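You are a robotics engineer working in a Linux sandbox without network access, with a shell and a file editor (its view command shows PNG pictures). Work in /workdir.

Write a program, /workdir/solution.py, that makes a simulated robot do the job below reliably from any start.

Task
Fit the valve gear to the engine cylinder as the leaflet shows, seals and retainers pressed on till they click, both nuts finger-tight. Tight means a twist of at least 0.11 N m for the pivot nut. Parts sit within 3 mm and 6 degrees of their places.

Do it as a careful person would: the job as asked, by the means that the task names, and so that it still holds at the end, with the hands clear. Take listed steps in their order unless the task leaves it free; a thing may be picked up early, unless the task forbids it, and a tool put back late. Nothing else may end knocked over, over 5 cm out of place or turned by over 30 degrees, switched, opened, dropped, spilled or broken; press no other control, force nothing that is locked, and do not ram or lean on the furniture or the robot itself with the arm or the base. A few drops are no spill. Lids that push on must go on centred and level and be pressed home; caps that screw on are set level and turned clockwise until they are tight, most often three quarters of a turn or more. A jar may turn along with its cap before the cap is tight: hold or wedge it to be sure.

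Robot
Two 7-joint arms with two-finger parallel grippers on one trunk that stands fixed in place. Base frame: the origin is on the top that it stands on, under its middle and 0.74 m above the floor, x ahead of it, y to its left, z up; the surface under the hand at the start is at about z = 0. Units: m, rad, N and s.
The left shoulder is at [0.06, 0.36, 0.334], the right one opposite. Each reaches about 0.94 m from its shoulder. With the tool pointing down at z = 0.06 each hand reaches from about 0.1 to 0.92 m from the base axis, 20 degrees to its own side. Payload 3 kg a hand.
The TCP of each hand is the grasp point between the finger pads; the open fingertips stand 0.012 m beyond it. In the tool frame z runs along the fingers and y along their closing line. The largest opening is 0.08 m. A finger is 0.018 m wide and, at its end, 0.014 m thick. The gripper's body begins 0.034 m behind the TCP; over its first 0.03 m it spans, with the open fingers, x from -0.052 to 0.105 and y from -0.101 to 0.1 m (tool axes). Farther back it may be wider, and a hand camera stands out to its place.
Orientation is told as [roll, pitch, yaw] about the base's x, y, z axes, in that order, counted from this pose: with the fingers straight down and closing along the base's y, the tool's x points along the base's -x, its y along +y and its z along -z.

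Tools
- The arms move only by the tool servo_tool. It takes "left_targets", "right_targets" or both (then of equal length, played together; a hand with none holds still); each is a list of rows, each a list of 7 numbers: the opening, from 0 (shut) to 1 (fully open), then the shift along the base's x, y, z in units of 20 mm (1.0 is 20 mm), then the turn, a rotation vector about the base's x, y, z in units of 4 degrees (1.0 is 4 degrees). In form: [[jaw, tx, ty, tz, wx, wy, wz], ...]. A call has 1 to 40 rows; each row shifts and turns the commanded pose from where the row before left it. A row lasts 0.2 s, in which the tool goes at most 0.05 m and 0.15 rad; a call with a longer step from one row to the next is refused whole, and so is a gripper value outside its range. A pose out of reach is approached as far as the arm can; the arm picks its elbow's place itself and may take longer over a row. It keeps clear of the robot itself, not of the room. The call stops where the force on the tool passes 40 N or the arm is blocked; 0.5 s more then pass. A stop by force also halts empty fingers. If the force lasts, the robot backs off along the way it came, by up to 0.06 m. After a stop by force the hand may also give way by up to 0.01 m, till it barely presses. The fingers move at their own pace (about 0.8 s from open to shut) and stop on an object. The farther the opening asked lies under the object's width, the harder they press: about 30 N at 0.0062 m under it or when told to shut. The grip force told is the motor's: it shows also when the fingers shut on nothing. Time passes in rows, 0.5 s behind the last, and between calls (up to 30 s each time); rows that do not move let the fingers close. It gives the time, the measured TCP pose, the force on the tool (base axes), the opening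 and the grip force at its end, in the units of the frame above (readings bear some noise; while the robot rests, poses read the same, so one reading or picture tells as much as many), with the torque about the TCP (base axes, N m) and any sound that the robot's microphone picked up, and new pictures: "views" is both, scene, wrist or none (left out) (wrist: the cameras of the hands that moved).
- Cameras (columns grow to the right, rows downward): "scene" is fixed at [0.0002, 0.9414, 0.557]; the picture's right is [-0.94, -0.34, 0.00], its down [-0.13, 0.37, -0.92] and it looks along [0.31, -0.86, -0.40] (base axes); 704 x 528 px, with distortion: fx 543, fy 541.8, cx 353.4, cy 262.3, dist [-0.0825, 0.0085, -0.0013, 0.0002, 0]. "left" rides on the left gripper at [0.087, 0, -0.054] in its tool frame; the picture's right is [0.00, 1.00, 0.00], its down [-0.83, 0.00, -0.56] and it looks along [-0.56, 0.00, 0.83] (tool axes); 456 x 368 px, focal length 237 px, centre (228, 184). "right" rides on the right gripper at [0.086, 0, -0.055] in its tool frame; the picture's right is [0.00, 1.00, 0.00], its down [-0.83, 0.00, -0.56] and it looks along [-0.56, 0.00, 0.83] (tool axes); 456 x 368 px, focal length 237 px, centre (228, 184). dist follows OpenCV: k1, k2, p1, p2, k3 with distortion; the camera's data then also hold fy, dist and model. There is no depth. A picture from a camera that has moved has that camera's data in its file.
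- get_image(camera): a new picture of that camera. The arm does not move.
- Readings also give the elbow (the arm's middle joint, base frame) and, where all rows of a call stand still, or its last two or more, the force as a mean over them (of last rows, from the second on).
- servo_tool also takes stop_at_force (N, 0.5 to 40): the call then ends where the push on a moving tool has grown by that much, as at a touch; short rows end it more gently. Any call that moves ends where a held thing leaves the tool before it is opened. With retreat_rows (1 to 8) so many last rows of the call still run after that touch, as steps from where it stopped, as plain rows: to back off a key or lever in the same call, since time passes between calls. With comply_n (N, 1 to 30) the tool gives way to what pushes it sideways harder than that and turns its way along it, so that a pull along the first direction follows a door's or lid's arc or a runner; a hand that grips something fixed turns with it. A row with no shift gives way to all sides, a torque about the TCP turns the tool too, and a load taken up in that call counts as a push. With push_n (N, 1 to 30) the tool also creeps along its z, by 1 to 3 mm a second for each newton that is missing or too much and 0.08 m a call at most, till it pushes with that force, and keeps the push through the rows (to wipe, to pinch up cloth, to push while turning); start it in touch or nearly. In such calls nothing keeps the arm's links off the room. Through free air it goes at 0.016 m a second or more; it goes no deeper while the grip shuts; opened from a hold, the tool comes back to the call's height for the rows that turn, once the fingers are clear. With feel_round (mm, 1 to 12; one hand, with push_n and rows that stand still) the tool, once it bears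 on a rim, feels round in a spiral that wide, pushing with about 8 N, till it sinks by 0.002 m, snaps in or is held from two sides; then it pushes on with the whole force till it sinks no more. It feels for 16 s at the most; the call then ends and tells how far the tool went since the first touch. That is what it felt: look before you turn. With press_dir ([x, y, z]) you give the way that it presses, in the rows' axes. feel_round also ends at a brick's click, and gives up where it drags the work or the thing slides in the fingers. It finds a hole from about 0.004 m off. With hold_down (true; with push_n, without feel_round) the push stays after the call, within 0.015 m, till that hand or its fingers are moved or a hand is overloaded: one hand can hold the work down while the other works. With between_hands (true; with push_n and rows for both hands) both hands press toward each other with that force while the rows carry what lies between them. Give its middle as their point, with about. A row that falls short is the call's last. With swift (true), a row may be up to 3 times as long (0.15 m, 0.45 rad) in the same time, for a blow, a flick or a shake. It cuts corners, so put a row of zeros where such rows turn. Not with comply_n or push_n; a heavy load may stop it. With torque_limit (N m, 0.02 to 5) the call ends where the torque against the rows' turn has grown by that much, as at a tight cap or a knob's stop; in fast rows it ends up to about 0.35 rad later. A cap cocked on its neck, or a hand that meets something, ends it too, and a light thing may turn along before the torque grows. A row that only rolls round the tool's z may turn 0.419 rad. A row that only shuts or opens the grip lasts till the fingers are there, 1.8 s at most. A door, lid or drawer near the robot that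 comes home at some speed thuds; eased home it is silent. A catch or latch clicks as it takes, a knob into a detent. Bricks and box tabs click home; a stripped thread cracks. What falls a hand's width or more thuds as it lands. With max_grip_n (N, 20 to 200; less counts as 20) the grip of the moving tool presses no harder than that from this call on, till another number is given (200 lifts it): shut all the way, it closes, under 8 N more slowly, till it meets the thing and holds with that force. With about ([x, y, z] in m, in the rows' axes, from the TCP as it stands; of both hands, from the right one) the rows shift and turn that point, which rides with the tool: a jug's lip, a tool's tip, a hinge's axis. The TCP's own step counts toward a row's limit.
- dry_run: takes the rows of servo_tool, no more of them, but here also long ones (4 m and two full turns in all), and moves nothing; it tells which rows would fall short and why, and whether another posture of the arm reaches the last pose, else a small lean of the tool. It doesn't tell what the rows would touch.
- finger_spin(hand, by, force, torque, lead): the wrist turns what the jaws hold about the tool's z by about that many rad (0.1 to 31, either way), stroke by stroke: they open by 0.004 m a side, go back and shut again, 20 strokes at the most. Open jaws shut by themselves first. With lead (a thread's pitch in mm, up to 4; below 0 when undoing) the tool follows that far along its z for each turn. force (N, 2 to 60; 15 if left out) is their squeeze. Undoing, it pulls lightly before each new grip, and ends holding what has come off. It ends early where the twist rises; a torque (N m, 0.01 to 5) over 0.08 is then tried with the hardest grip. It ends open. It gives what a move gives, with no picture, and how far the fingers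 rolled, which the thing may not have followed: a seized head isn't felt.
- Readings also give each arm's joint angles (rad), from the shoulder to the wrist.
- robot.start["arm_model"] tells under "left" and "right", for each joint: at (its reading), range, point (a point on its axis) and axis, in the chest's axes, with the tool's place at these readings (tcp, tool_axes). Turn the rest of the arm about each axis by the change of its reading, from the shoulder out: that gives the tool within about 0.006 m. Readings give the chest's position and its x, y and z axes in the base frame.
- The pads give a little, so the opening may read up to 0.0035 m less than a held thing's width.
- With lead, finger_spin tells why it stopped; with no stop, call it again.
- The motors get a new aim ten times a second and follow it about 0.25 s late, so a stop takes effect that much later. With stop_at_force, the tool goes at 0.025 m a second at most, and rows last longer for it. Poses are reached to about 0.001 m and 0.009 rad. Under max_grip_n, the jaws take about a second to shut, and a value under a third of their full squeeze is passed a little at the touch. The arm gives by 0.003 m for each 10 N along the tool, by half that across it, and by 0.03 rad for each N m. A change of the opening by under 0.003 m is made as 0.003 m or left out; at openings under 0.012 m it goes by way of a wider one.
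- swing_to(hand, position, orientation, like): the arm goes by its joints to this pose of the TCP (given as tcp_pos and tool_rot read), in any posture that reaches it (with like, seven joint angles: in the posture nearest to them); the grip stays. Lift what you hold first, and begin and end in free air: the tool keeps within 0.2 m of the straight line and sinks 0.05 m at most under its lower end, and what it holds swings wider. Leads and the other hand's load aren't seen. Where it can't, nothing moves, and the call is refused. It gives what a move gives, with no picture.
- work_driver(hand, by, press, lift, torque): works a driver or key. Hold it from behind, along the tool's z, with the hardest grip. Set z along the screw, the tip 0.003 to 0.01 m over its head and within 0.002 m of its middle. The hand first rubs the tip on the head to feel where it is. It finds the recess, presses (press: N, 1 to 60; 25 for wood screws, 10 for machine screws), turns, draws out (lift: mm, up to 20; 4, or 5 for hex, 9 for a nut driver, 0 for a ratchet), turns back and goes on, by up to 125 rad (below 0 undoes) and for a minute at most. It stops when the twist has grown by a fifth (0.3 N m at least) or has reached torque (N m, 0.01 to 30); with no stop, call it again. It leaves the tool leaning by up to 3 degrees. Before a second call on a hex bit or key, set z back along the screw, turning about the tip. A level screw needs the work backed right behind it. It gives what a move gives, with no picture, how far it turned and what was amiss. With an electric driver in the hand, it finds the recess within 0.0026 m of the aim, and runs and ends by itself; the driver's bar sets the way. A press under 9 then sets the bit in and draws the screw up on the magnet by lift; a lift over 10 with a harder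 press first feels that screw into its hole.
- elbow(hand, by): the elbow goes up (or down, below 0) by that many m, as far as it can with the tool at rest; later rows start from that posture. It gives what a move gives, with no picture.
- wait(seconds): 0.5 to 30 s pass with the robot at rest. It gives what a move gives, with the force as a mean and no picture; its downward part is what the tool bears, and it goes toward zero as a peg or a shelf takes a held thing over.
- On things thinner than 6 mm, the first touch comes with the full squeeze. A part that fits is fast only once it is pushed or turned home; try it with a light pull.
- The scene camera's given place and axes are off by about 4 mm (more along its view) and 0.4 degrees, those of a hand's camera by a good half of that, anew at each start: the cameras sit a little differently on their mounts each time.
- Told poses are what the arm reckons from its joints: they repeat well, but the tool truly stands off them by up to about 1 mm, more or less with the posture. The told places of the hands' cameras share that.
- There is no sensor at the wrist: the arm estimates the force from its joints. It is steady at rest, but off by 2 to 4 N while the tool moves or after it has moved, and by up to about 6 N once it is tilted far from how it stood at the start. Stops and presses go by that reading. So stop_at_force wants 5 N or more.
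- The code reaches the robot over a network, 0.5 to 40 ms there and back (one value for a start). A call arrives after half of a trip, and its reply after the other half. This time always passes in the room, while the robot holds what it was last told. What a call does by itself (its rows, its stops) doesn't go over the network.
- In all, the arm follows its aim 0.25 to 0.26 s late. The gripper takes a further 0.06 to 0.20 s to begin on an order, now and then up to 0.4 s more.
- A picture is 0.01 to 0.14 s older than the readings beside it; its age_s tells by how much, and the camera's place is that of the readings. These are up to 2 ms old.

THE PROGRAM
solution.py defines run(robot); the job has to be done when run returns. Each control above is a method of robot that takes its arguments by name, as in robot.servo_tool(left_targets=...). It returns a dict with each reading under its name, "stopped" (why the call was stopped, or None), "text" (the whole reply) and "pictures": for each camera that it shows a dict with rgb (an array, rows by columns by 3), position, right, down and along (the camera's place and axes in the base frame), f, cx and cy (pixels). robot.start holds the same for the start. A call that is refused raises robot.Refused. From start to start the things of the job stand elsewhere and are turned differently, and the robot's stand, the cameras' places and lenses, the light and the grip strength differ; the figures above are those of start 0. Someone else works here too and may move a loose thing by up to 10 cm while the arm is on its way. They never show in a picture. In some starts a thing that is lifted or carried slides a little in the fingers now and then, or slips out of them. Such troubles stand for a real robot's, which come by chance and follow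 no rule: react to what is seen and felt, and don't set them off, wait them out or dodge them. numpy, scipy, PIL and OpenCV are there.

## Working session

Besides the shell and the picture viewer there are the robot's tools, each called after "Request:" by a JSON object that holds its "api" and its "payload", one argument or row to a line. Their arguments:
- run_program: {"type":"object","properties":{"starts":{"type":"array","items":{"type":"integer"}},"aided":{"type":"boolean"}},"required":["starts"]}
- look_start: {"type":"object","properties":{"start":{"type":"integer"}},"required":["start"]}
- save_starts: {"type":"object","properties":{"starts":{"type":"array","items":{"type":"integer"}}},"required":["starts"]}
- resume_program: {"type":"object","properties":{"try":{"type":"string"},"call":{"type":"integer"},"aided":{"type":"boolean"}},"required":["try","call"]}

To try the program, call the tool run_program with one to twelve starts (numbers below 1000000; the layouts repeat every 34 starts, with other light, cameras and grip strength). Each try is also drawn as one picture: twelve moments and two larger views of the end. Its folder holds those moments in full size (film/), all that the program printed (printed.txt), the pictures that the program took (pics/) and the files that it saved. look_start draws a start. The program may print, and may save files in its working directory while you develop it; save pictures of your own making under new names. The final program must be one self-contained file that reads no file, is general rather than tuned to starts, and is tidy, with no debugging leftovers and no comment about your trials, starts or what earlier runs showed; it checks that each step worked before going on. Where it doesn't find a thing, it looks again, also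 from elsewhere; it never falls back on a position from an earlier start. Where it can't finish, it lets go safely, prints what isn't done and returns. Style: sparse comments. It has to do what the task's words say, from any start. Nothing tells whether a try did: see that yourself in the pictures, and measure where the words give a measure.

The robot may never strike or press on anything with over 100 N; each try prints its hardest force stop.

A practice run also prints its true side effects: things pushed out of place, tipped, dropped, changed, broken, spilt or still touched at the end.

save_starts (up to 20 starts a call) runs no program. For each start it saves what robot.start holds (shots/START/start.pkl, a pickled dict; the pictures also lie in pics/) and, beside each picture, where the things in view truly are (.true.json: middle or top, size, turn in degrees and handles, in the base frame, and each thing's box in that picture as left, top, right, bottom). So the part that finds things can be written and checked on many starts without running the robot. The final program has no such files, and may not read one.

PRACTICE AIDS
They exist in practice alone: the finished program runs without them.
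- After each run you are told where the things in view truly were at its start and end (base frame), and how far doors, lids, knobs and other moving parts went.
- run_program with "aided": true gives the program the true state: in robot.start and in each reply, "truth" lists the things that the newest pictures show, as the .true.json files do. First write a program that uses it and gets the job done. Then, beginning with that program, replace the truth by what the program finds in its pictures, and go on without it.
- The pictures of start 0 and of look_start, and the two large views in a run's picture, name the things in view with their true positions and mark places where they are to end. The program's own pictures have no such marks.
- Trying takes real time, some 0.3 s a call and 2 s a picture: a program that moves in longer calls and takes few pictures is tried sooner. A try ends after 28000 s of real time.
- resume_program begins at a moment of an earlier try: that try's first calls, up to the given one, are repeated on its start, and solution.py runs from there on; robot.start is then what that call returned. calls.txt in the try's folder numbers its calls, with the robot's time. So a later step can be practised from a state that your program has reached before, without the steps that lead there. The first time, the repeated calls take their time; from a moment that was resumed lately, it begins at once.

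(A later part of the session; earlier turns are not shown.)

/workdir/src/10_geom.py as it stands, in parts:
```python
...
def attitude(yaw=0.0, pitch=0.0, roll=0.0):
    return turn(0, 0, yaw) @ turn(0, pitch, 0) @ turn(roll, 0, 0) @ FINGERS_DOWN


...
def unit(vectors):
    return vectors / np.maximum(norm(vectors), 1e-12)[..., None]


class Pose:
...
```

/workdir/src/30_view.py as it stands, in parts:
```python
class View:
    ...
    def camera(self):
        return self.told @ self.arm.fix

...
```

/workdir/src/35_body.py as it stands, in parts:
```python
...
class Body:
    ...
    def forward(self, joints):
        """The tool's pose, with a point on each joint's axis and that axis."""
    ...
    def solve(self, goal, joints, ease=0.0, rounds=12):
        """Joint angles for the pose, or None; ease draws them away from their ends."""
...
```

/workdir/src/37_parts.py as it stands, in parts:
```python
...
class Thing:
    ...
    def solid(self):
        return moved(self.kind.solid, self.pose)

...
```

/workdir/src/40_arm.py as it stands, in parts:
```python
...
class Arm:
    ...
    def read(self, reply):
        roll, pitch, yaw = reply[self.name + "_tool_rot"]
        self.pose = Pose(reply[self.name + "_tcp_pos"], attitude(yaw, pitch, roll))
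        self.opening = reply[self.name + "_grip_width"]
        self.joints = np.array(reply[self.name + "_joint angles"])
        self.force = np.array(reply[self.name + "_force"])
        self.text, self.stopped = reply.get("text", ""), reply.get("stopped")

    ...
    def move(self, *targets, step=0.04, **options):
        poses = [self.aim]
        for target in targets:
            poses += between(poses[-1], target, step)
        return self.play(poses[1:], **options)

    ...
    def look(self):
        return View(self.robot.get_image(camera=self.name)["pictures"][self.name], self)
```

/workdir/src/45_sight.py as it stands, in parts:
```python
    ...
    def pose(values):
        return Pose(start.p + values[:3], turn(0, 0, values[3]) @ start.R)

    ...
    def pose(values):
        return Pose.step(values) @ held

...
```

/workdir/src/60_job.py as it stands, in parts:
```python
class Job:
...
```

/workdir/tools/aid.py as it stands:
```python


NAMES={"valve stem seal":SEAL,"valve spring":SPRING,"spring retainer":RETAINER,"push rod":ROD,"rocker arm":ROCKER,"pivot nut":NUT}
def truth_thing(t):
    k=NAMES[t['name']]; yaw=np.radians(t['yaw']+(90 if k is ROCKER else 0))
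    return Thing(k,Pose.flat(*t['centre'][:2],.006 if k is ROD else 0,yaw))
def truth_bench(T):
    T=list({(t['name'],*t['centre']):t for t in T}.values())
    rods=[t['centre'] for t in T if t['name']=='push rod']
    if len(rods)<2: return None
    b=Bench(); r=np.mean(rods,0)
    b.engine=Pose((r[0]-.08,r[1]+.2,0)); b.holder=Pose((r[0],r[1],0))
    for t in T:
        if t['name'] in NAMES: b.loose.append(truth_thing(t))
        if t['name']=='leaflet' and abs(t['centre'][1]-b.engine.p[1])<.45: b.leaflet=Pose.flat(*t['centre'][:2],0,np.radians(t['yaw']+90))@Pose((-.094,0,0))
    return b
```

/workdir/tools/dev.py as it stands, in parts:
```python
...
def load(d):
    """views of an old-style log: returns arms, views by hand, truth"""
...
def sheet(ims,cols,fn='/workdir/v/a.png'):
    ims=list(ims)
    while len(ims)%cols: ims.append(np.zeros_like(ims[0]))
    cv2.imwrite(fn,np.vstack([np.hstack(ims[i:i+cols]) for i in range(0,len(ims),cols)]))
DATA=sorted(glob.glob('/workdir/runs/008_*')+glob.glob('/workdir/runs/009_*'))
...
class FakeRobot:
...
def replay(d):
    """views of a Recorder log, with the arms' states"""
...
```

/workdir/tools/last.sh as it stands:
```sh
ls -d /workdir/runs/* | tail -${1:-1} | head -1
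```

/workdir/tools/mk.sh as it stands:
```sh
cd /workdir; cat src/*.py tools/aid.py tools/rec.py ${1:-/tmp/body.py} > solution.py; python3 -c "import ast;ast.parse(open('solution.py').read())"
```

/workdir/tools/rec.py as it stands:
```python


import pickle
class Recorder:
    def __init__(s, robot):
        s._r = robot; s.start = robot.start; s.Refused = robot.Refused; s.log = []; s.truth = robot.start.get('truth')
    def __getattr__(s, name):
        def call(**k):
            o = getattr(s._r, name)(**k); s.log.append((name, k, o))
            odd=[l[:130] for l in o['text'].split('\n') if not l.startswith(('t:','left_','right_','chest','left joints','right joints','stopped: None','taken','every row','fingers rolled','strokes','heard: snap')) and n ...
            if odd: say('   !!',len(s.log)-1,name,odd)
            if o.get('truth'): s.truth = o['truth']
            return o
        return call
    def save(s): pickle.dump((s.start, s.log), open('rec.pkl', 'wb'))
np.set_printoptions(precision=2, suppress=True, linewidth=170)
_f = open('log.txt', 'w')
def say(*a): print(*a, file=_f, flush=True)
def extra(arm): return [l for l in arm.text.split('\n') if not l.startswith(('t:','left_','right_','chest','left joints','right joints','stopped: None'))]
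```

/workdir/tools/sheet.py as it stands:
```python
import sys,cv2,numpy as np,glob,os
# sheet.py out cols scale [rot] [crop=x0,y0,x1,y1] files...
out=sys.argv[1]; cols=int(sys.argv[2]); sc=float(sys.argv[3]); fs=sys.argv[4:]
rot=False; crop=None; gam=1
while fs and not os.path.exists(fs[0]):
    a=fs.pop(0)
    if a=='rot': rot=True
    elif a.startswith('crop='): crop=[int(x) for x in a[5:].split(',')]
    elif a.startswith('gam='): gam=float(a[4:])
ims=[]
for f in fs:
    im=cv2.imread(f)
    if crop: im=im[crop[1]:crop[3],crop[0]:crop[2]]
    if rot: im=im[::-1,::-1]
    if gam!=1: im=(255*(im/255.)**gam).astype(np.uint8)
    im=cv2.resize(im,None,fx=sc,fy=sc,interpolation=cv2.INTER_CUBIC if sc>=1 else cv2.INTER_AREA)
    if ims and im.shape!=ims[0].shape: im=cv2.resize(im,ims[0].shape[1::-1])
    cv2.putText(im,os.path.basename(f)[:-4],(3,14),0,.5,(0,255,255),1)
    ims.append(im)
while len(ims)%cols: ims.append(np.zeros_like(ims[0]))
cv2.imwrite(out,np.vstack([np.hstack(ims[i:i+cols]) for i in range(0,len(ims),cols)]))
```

```bash
cd /workdir; cat > /tmp/t.py <<'E'
exec(open('/workdir/tools/dev.py').read())
def L(d): return pickle.load(open(f'/workdir/runs/{d}/rec.pkl','rb'))
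st,log=L('018_start3')
for i in range(226,238):
    n,k,o=log[i]
    if n=='servo_tool': r=np.array(k['right_targets']); print(i,'jaw %.1f dz %.1f'%(r[0,0]*80,r[:,3].sum()*20),len(r),np.array(o['right_tcp_pos'])*1000,o['right_grip_width'],o['right_force'],o['t'])
for d,I in(('018_start17',(0,6)),('018_start7',(455,456))):
    st,log=L(d); rb=FakeRobot(st); arms={h:Arm(rb,h) for h in('left','right')}
    for i in I:
        n,k,o=log[i]; a=arms[k['hand']]; a.read(o); S=a.body.solid(a.joints); j=(S[:,0]+S[:,3]).argmax(); t,p,l=a.body.forward(a.joints)
        print(d,i,k['hand'],np.array(k['position']),a.pose.p,a.pose.R[:,0],a.pose.R[:,2],'wrist',p[4],p[6],'max x ball',S[j],a.force)
st,log=L('018_start7')
for i,(n,k,o) in enumerate(log):
    if i>425 and n!='get_image' and n!='dry_run': print(i,n,np.array(o['left_tcp_pos'])*1000,o['left_grip_width'],end=' | ')
E
OMP_NUM_THREADS=1 python3 /tmp/t.py; sed -n '/^nut 21/,/TROUBLE/p' runs/018_start7/log.txt | cut -c1-150 | head -14
```

```text
226 jaw 0.0 dz 6.3 2 [366.5 100.8 147.8] 0.0239 [-0.4, 1.0, 0.8] 286.4
227 jaw 0.0 dz -14.7 15 [367.3 100.7 143.9] 0.0238 [-3.9, -7.6, 24.4] 289.9
228 jaw 30.0 dz 0.0 1 [367.2 100.7 143.8] 0.0298 [0.1, 0.2, 0.1] 291.2
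229 jaw 30.0 dz 18.5 4 [365.7 100.5 151.6] 0.0297 [0.9, 0.9, 0.2] 292.6
230 jaw 9.0 dz 0.0 1 [365.5 101.  151.4] 0.0238 [0.3, 3.2, 0.2] 293.7
231 jaw 9.0 dz -12.2 13 [366.  100.6 149.9] 0.0238 [-8.3, -7.0, 23.5] 296.9
232 jaw 9.0 dz 12.5 3 [366.1 100.6 150. ] 0.0238 [-3.0, 5.8, -0.1] 298.0
233 jaw 9.0 dz 0.0 1 [366.1 100.6 150. ] 0.0238 [-2.8, 5.7, 0.0] 298.7
234 jaw 9.0 dz -10.6 11 [366.  100.6 149.9] 0.0238 [-7.4, 0.2, 19.5] 301.5
235 jaw 9.0 dz 12.5 3 [366.1 100.5 150. ] 0.0238 [-0.9, 13.5, -10.8] 302.6
236 jaw 16.0 dz 0.0 1 [366.1 100.6 150. ] 0.0238 [0.4, 0.9, -0.2] 303.8
237 jaw 16.0 dz 40.0 5 [368.   97.6 194. ] 0.0238 [-0.2, 0.0, -0.1] 305.3
018_start17 0 right [ 0.39 -0.82  0.35] [ 0.65 -0.16  0.37] [-0.97 -0.24 -0.04] [ 0.09 -0.2  -0.98] wrist [ 0.55 -0.16  0.57] [ 0.64 -0.14  0.47] max x ball [ 0.66 -0.22  0.46  0.06] [-0.2  1.9 -2.1]
018_start17 6 left [0.39 0.82 0.35] [0.48 0.26 0.57] [-0.93  0.    0.37] [-0.37 -0.09 -0.92] wrist [0.47 0.3  0.79] [0.51 0.26 0.66] max x ball [0.57 0.28 0.81 0.06] [ 1.7 -0.1 -0.6]
018_start7 455 right [0.4  0.33 0.28] [ 0.56 -0.34  0.36] [-0.79 -0.01  0.62] [-0.61 -0.16 -0.78] wrist [ 0.61 -0.31  0.57] [ 0.62 -0.32  0.43] max x ball [ 0.72 -0.3   0.56  0.06] [1.  1.9 3. ]
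018_start7 456 right [0.4  0.33 0.28] [ 0.56 -0.34  0.36] [-0.79 -0.01  0.62] [-0.61 -0.16 -0.78] wrist [ 0.61 -0.31  0.57] [ 0.62 -0.32  0.43] max x ball [ 0.72 -0.3   0.56  0.06] [0.5 2.3 1.7]
426 servo_tool [389.6 823.6 348.3] 0.0121 | 428 servo_tool [389.6 823.5 348.3] 0.0121 | 429 swing_to [389.8 823.4 348.3] 0.0121 | 431 swing_to [389.5 823.7 348.3] 0.0121 | 433 swing_to [389.5 823.6 348.3] 0.0121 | 434 swing_to [452.9 150.8 279.9] 0.0121 | 436 servo_tool [453.3 150.5 222.1] 0.0299 | 437 servo_tool [453.  150.4 161.9] 0.0299 | 438 servo_tool [453.3 150.5 111.5] 0.0299 | 440 servo_tool [452.  150.1  81.9] 0.0299 | 441 servo_tool [451.6 150.4  57.6] 0.0299 | 443 servo_tool [451.9 150.7  29.3] 0.0299 | 444 servo_tool [451.7 150.4  21.1] 0.0299 | 446 servo_tool [451.7 150.3  21.2] 0.0154 | 448 servo_tool [452.3 150.6 280.4] 0.0154 | 449 swing_to [400.4 329.9 279.8] 0.0154 | 450 servo_tool [399.8 329.7  36.5] 0.0154 | 451 servo_tool [400.1 330.   21.4] 0.0154 | 452 servo_tool [400.1 330.   21.4] 0.0275 | 453 servo_tool [400.8 329.  279.4] 0.0275 | 454 swing_to [389.9 823.7 348.2] 0.0275 | 455 swing_to [390.6 822.8 347.9] 0.0275 | 456 swing_to [390.2 823.2 347.9] 0.0275 | 457 swing_to [390.2 823.2 347.9] 0.0275 | 459 swing_to [390.3 823.2 347.6] 0.0275 | nut 21 left False [453. 150.   0.] lean -0.13
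 see [-1.25  0.55 -0.16] 24.434723248053984 [0.84]
 see [-1.21  0.5  -0.38] 28.931138869386356 [0.89 0.8 ]
 at [ 4.29  0.84 35.41] [0.89 0.8  0.86] stopped in row 3 (left hand): the force on the tool changed by as much as was asked; the commanded pose now l
 held 0.0 [ 7.29  0.68 57.28] [-0.92  1.13  6.19] 0.3184646198287516
  truth (array([-0.84,  1.13, -0.13]), 0, 0.0)
 staged [0.4  0.33 0.  ]
nut 21 right True [400.   330.    -0.61] lean 0.00
 see [-0.86 -0.39 -0.03] 0.1210189465207047 [0.02]
new nut [453. 150.   0.] [array([399.14, 329.61,  -0.64])]
TROUBLE the part is not there
nut 21 left False [453. 150.   0.] lean -0.13
 see [-1.51  0.37 -0.1 ] -24.33973790421759 [0.84]
 see [-1.74  0.21 -0.94] -28.629763303115414 [0.88 0.86]
```

```bash
cd /workdir; cat > /tmp/probe.py <<'E'

def run(robot):
    robot=Recorder(robot); job=Job(robot); L,R=job.arms
    try:
        R.move(Pose((.40,-.1,.4),attitude()),Pose((.38,-.5,.42),attitude(-.3)))
        for p,yaw,pitch in(((.42,.45,.45),0,-1.25),((.42,.15,.45),0,-1.25),((.42,.15,.30),0,-.9),((.38,.1,.45),-.8,-1.2),((.38,.5,.45),.9,-1.0),((.38,.55,.40),.9,0.)):
            L.move(Pose(p,attitude(yaw,pitch))); L.look(); say(L.pose.p,L.stopped)
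    finally: robot.save()
E
sh tools/mk.sh /tmp/probe.py
```

```text
(no output)
```

Request:
{"api": "run_program", "payload": {
  "starts": [17],
  "aided": true
}}

```text
start 17: the program ran to its end; ended at 20 s after 13 calls; force stops 0; side effects: none; picture: runs/019_start17/film.png
truly, at the start (base frame, m): valve spring middle [0.361, 0.205, 0.017], turned 106.0 degrees; push rod middle [0.37, -0.096, 0.071], turned -90.0 degrees; rocker arm middle [0.331, -0.264, 0.007], turned -165.0 degrees; valve spring middle [0.25, 0.346, 0.017], turned -143.0 degrees; push rod middle [0.37, -0.144, 0.071], turned -90.0 degrees; rocker arm middle [0.209, -0.123, 0.007], turned -76.0 degrees; valve stem seal middle [0.314, 0.232, 0.006], turned 118.0 degrees; spring retainer middle [0.253, 0.191, 0.005], turned 75.0 degrees; pivot nut middle [0.298, -0.173, 0.008], turned -94.0 degrees; spring retainer middle [0.384, 0.103, 0.005], turned 16.0 degrees; pivot nut middle [0.192, 0.007, 0.008], turned 72.0 degrees; leaflet middle [0.576, 0.23, 0.133], turned -88.0 degrees
truly, at the end (base frame, m): valve spring middle [0.361, 0.205, 0.017], turned 106.0 degrees; push rod middle [0.37, -0.096, 0.071], turned -90.0 degrees; rocker arm middle [0.331, -0.264, 0.007], turned -165.0 degrees; valve spring middle [0.25, 0.346, 0.017], turned -143.0 degrees; push rod middle [0.37, -0.144, 0.071], turned -90.0 degrees; rocker arm middle [0.209, -0.123, 0.007], turned -76.0 degrees; valve stem seal middle [0.314, 0.232, 0.006], turned 118.0 degrees; spring retainer middle [0.253, 0.191, 0.005], turned 75.0 degrees; pivot nut middle [0.298, -0.173, 0.008], turned -94.0 degrees; spring retainer middle [0.384, 0.103, 0.005], turned 16.0 degrees; pivot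 nut middle [0.192, 0.007, 0.008], turned 72.0 degrees; output gear middle [0.375, -0.493, 0.05], turned -90.0 degrees; idler shaft middle [0.375, -0.435, 0.033], turned -90.0 degrees; input shaft middle [0.375, -0.375, 0.052], turned -90.0 degrees; dowel pin middle [0.322, -0.43, 0.023], turned -90.0 degrees; leaflet middle [0.574, -0.65, 0.133], turned -90.0 degrees
```

```bash
cd /workdir; cat $(tools/last.sh)/log.txt | cut -c1-200; python3 tools/sheet.py v/a.png 3 1.15 rot $(ls $(tools/last.sh)/pics/*left.png | tail -6)
```

```text
[0.42 0.45 0.45] None
[0.42 0.15 0.45] None
[0.42 0.15 0.3 ] None
[0.38 0.1  0.45] None
[0.38 0.5  0.45] None
   !! 11 servo_tool ['left hand out of reach, approached as far as the arm can: row 1 (row 1: joint 5, 6 at its end (1 is at the shoulder); short by 0.0']
[0.38 0.5  0.45] None
```

View /workdir/v/a.png

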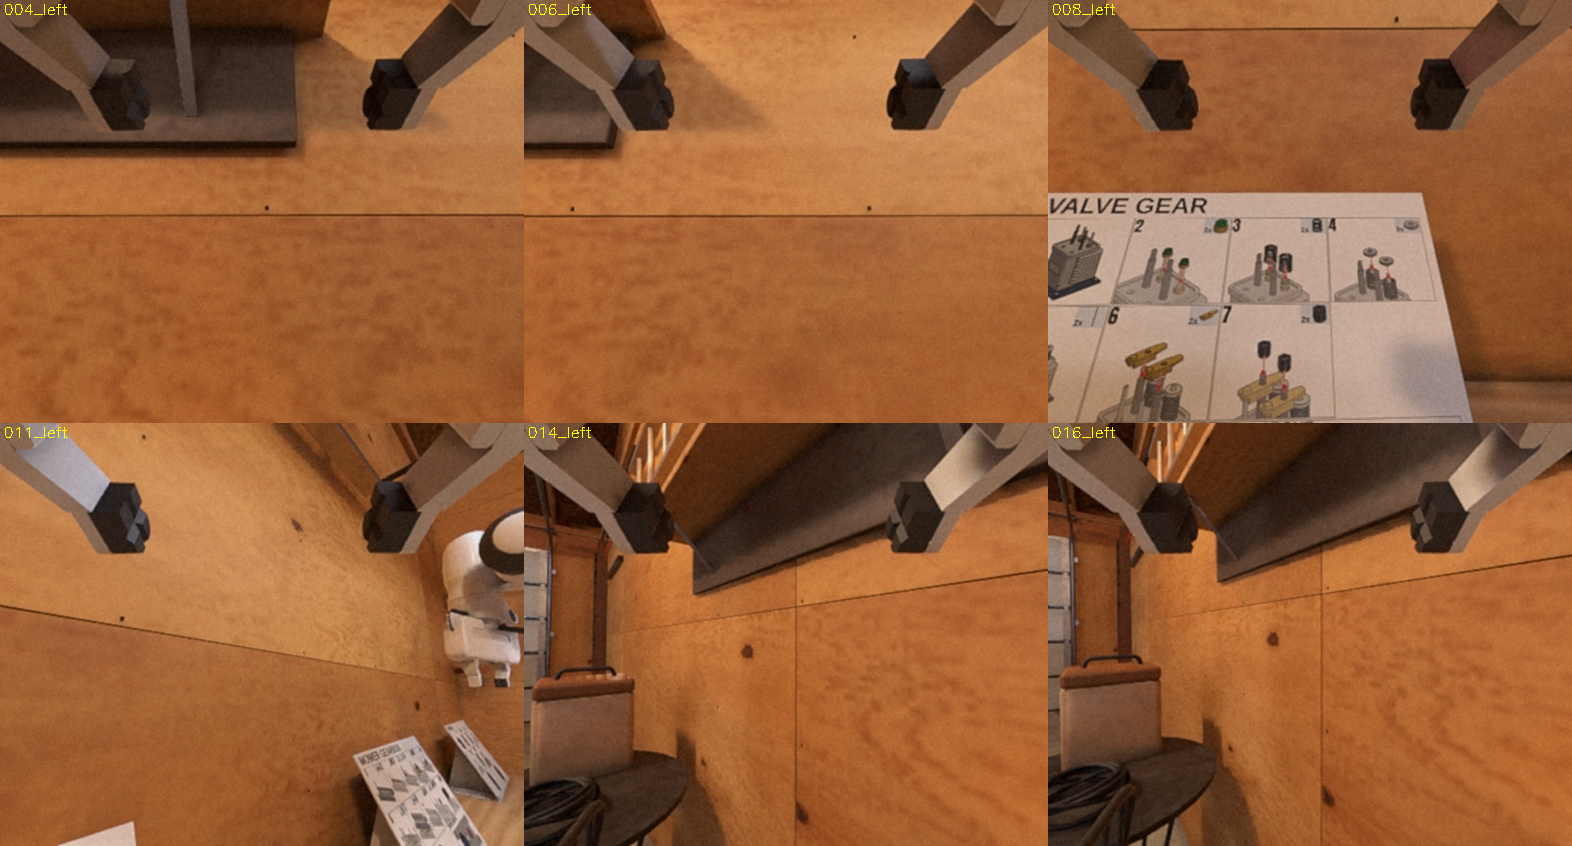

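```bash
cd /workdir; cat > /tmp/t.py <<'E'
exec(open('/workdir/tools/dev.py').read())
arms,V,log=replay('/workdir/runs/019_start17')
def ray(i,u,v):
    u-=524*(i%3); v-=423*(i//3); p=np.array([455-u/1.15,367-v/1.15]); c=V[i].camera; return c.p,unit(c.R@np.r_[(p-V[i].centre)/V[i].focal,1])
def tri(*obs):
    A=np.zeros((3,3));b=np.zeros(3)
    for o in obs: c,d=ray(*o); M=np.eye(3)-np.outer(d,d); A+=M;b+=M@c
    return np.linalg.solve(A,b)
print('board corner',tri((0,296,147),(1,615,147)),'shelf at wall',tri((0,326,38),(1,666,38)),'nail',tri((0,267,208),(1,572,208)))
c,d=ray(0,190,115); p=c+d*(.70-c[0])/d[0]; print('strut foot',p)
c,d=ray(0,181,0); print(c,d)
c,d=ray(0,322,0); z=tri((0,326,38),(1,666,38))[2]; print('shelf edge',c+d*(z-c[2])/d[2])
for uv in((640,478),(690,545),(708,570)):
    c,d=ray(4,*uv); print(c+d*(z-c[2])/d[2], c+d*(.70-c[0])/d[0])
for uv in((688,770),(630,683),(535,683)):
    c,d=ray(4,*uv); print('side',c+d*(0-c[2])/d[2],d)
E
OMP_NUM_THREADS=1 python3 /tmp/t.py
```

```text
board corner [0.7  0.4  0.58] shelf at wall [0.69 0.34 0.78] nail [0.7  0.44 0.49]
strut foot [0.7  0.56 0.64]
[0.34 0.45 0.39] [0.58 0.23 0.78]
shelf edge [0.63 0.36 0.78]
[0.44 1.11 0.78] [0.7  2.59 1.57]
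[0.68 1.47 0.78] [0.7  1.53 0.8 ]
[0.88 1.79 0.78] [0.7  1.34 0.66]
side [0.62 1.3  0.  ] [ 0.3   0.86 -0.41]
side [0.79 3.38 0.  ] [ 0.15  0.98 -0.14]
side [0.08 3.91 0.  ] [-0.07  0.99 -0.12]
```

```bash
cd /workdir; cat > /tmp/t.py <<'E'
exec(open('/workdir/tools/dev.py').read())
ims=[]
for d in DATA[2:12:3]:
    arms,V,T=load(d); print(d,[np.round(v.camera.p,2) for v in V['left'][:5]])
    v=V['left'][3]; lg=np.log(cv2.GaussianBlur(v.rgb,(0,0),.7)+6); bg=np.log(cv2.medianBlur(v.rgb.astype(np.uint8),41).astype(np.float32)+6); r=lg-bg
    a=r[...,1]-r[...,0]; b=r[...,2]-r[...,1]; L=r.mean(-1)
    ch=np.dstack([128+300*b,128+400*a,128+100*L]).clip(0,255).astype(np.uint8)
    ims+=[cv2.resize(x,None,fx=1.6,fy=1.6,interpolation=cv2.INTER_CUBIC)[:420] for x in (v.rgb[...,::-1].astype(np.uint8),ch)]
sheet(ims,2)
E
OMP_NUM_THREADS=1 python3 /tmp/t.py
```

```text
/workdir/runs/009_start0 [array([0.33, 0.35, 0.5 ]), array([0.44, 0.3 , 0.35]), array([0.21, 0.3 , 0.35]), array([0.21, 0.08, 0.35]), array([0.44, 0.08, 0.35])]
/workdir/runs/009_start17 [array([0.33, 0.35, 0.5 ]), array([0.39, 0.3 , 0.35]), array([0.16, 0.3 , 0.35]), array([0.16, 0.08, 0.35]), array([0.39, 0.08, 0.35])]
/workdir/runs/009_start25 [array([0.33, 0.35, 0.5 ]), array([0.44, 0.6 , 0.35]), array([0.21, 0.6 , 0.35]), array([0.21, 0.38, 0.35]), array([0.44, 0.38, 0.35])]
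/workdir/runs/009_start8 [array([0.33, 0.35, 0.5 ]), array([0.44, 0.35, 0.35]), array([0.21, 0.35, 0.35]), array([0.21, 0.13, 0.35]), array([0.44, 0.13, 0.35])]
```

View /workdir/v/a.png

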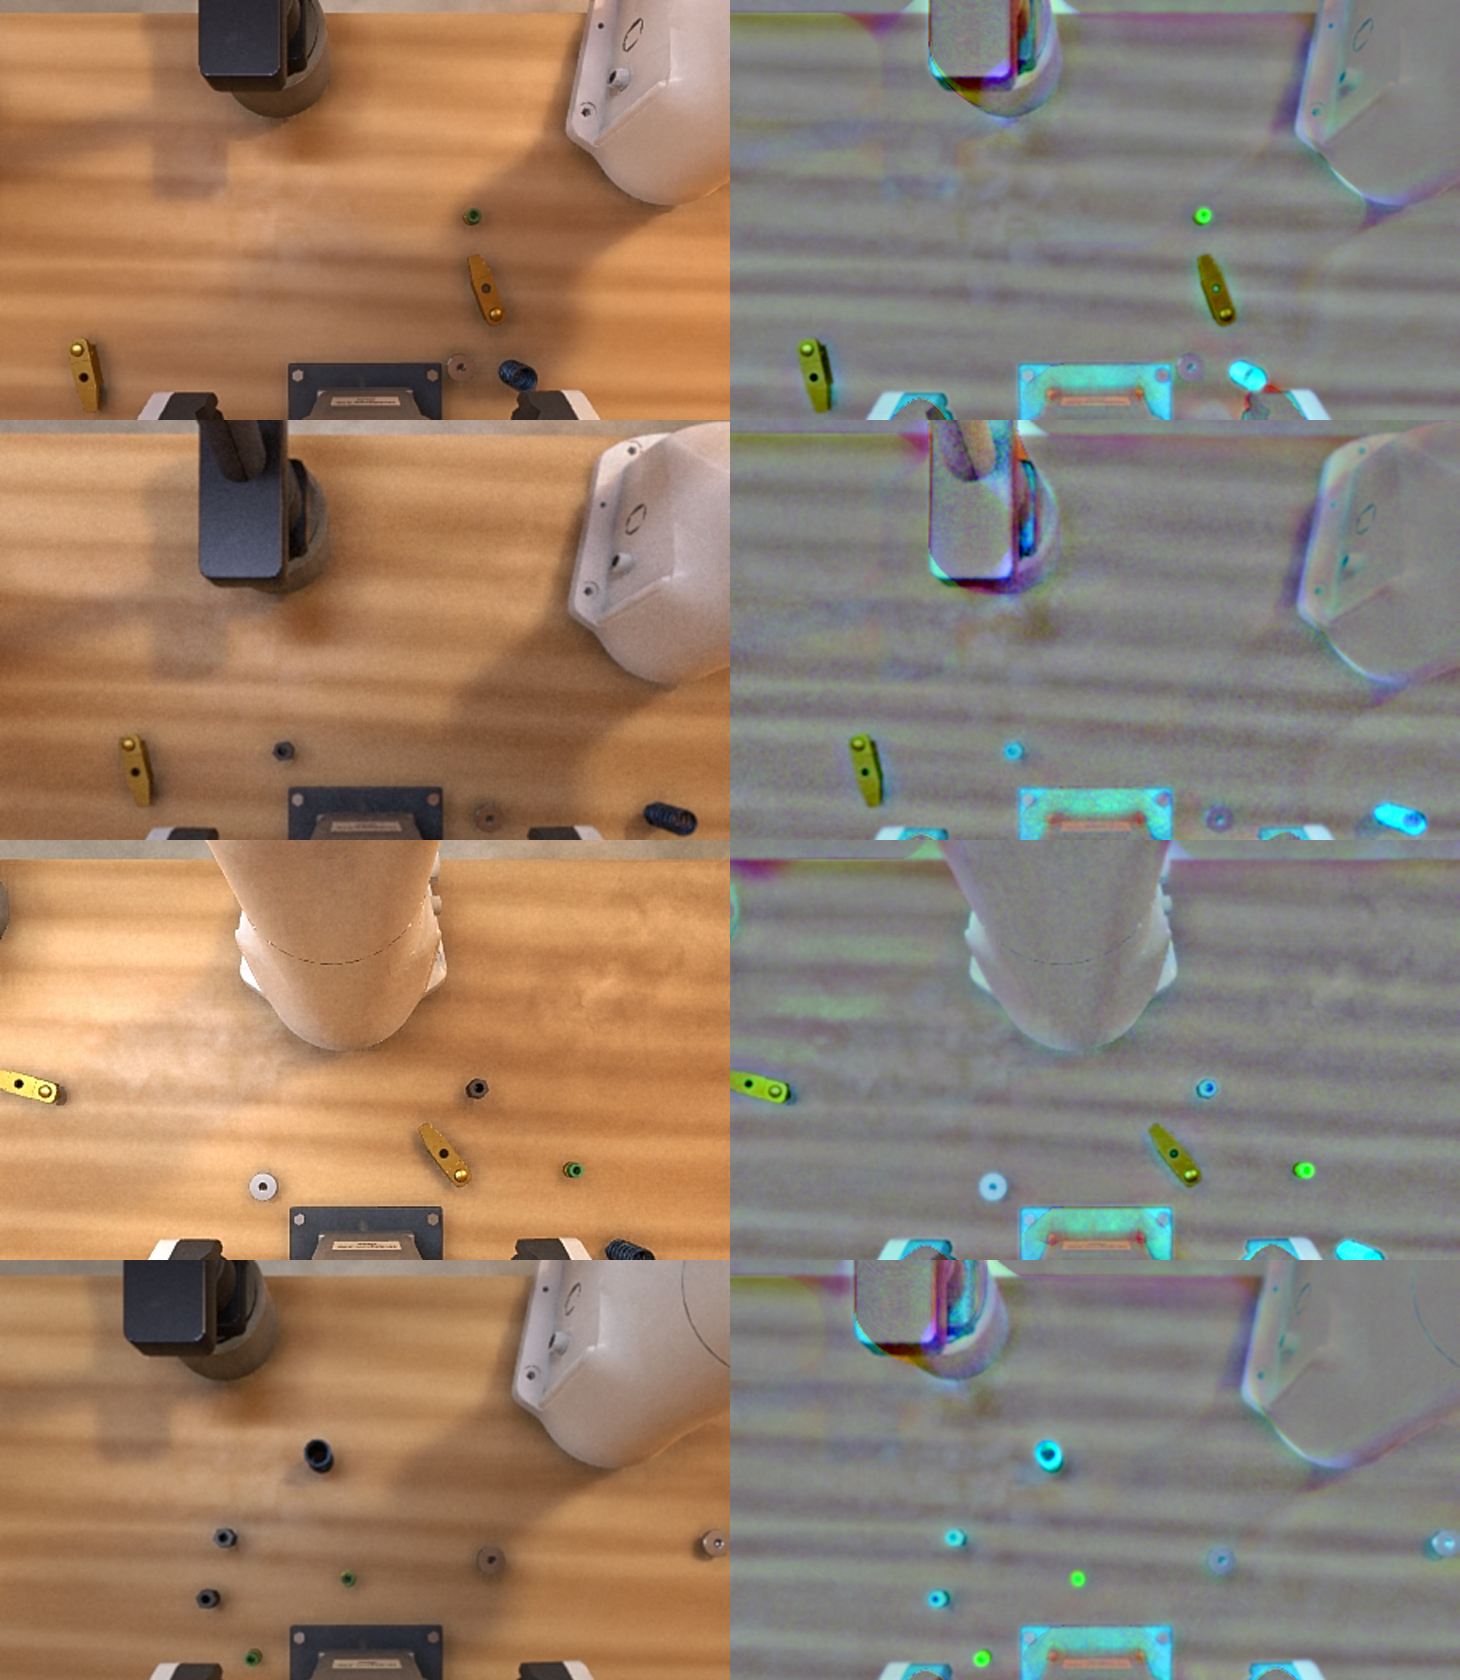

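```bash
cd /workdir; cat > /tmp/t.py <<'E'
import pickle
st,log=pickle.load(open('/workdir/runs/018_start6/rec.pkl','rb'))
o=log[245][2]; print({k:v for k,v in o.items() if not k.startswith(('left','right_','chest','truth','text','pictures'))})
st,log=pickle.load(open('/workdir/runs/017_start2/rec.pkl','rb'))
for i in (56,58,386): o=log[i][2]; print({k:v for k,v in o.items() if not k.startswith(('left','right_','chest','truth','text','pictures'))})
E
python3 /tmp/t.py; python3 tools/sheet.py v/a.png 3 1.1 $(ls runs/018_start1/pics/*left.png | sed -n '2,4p') $(ls runs/018_start7/pics/*left.png | sed -n '2,4p')
```

```text
{'stopped': 'stopped (right hand): the held thing left the tool; the commanded pose is now the measured one', 't': 310.3, 'heard': 'thud', 'stopped (right hand)': 'the held thing left the tool; the commanded pose is now the measured one'}
{'stopped': 'stopped in row 2 (right hand): it sank and bears again, or is held from two sides; the commanded pose is now the measured one', 't': 63.8, "right joints allow a turn about the tool's z of": [1.222, -5.236], 'the right tool went since the first touch': [0.0003, -0.0004, -0.0364], 'stopped in row 2 (right hand)': 'it sank and bears again, or is held from two sides; the commanded pose is now the measured one'}
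{'stopped': "stopped in row 20 (right hand): the force on the tool changed by as much as was asked; the commanded pose now lies on the row's line, as far along as the tool got", 't': 69.3, "right joints allow a turn about the tool's z of": [1.222, -5.236], 'heard': 'snap', 'stopped in row 20 (right hand)': "the force on the tool changed by as much as was asked; the commanded pose now lies on the row's line, as far along as the tool got"}
{'stopped': 'the twist at the wrist rose to the torque asked for', 't': 592.7, 'fingers rolled': 16.93, 'strokes': 8}
```

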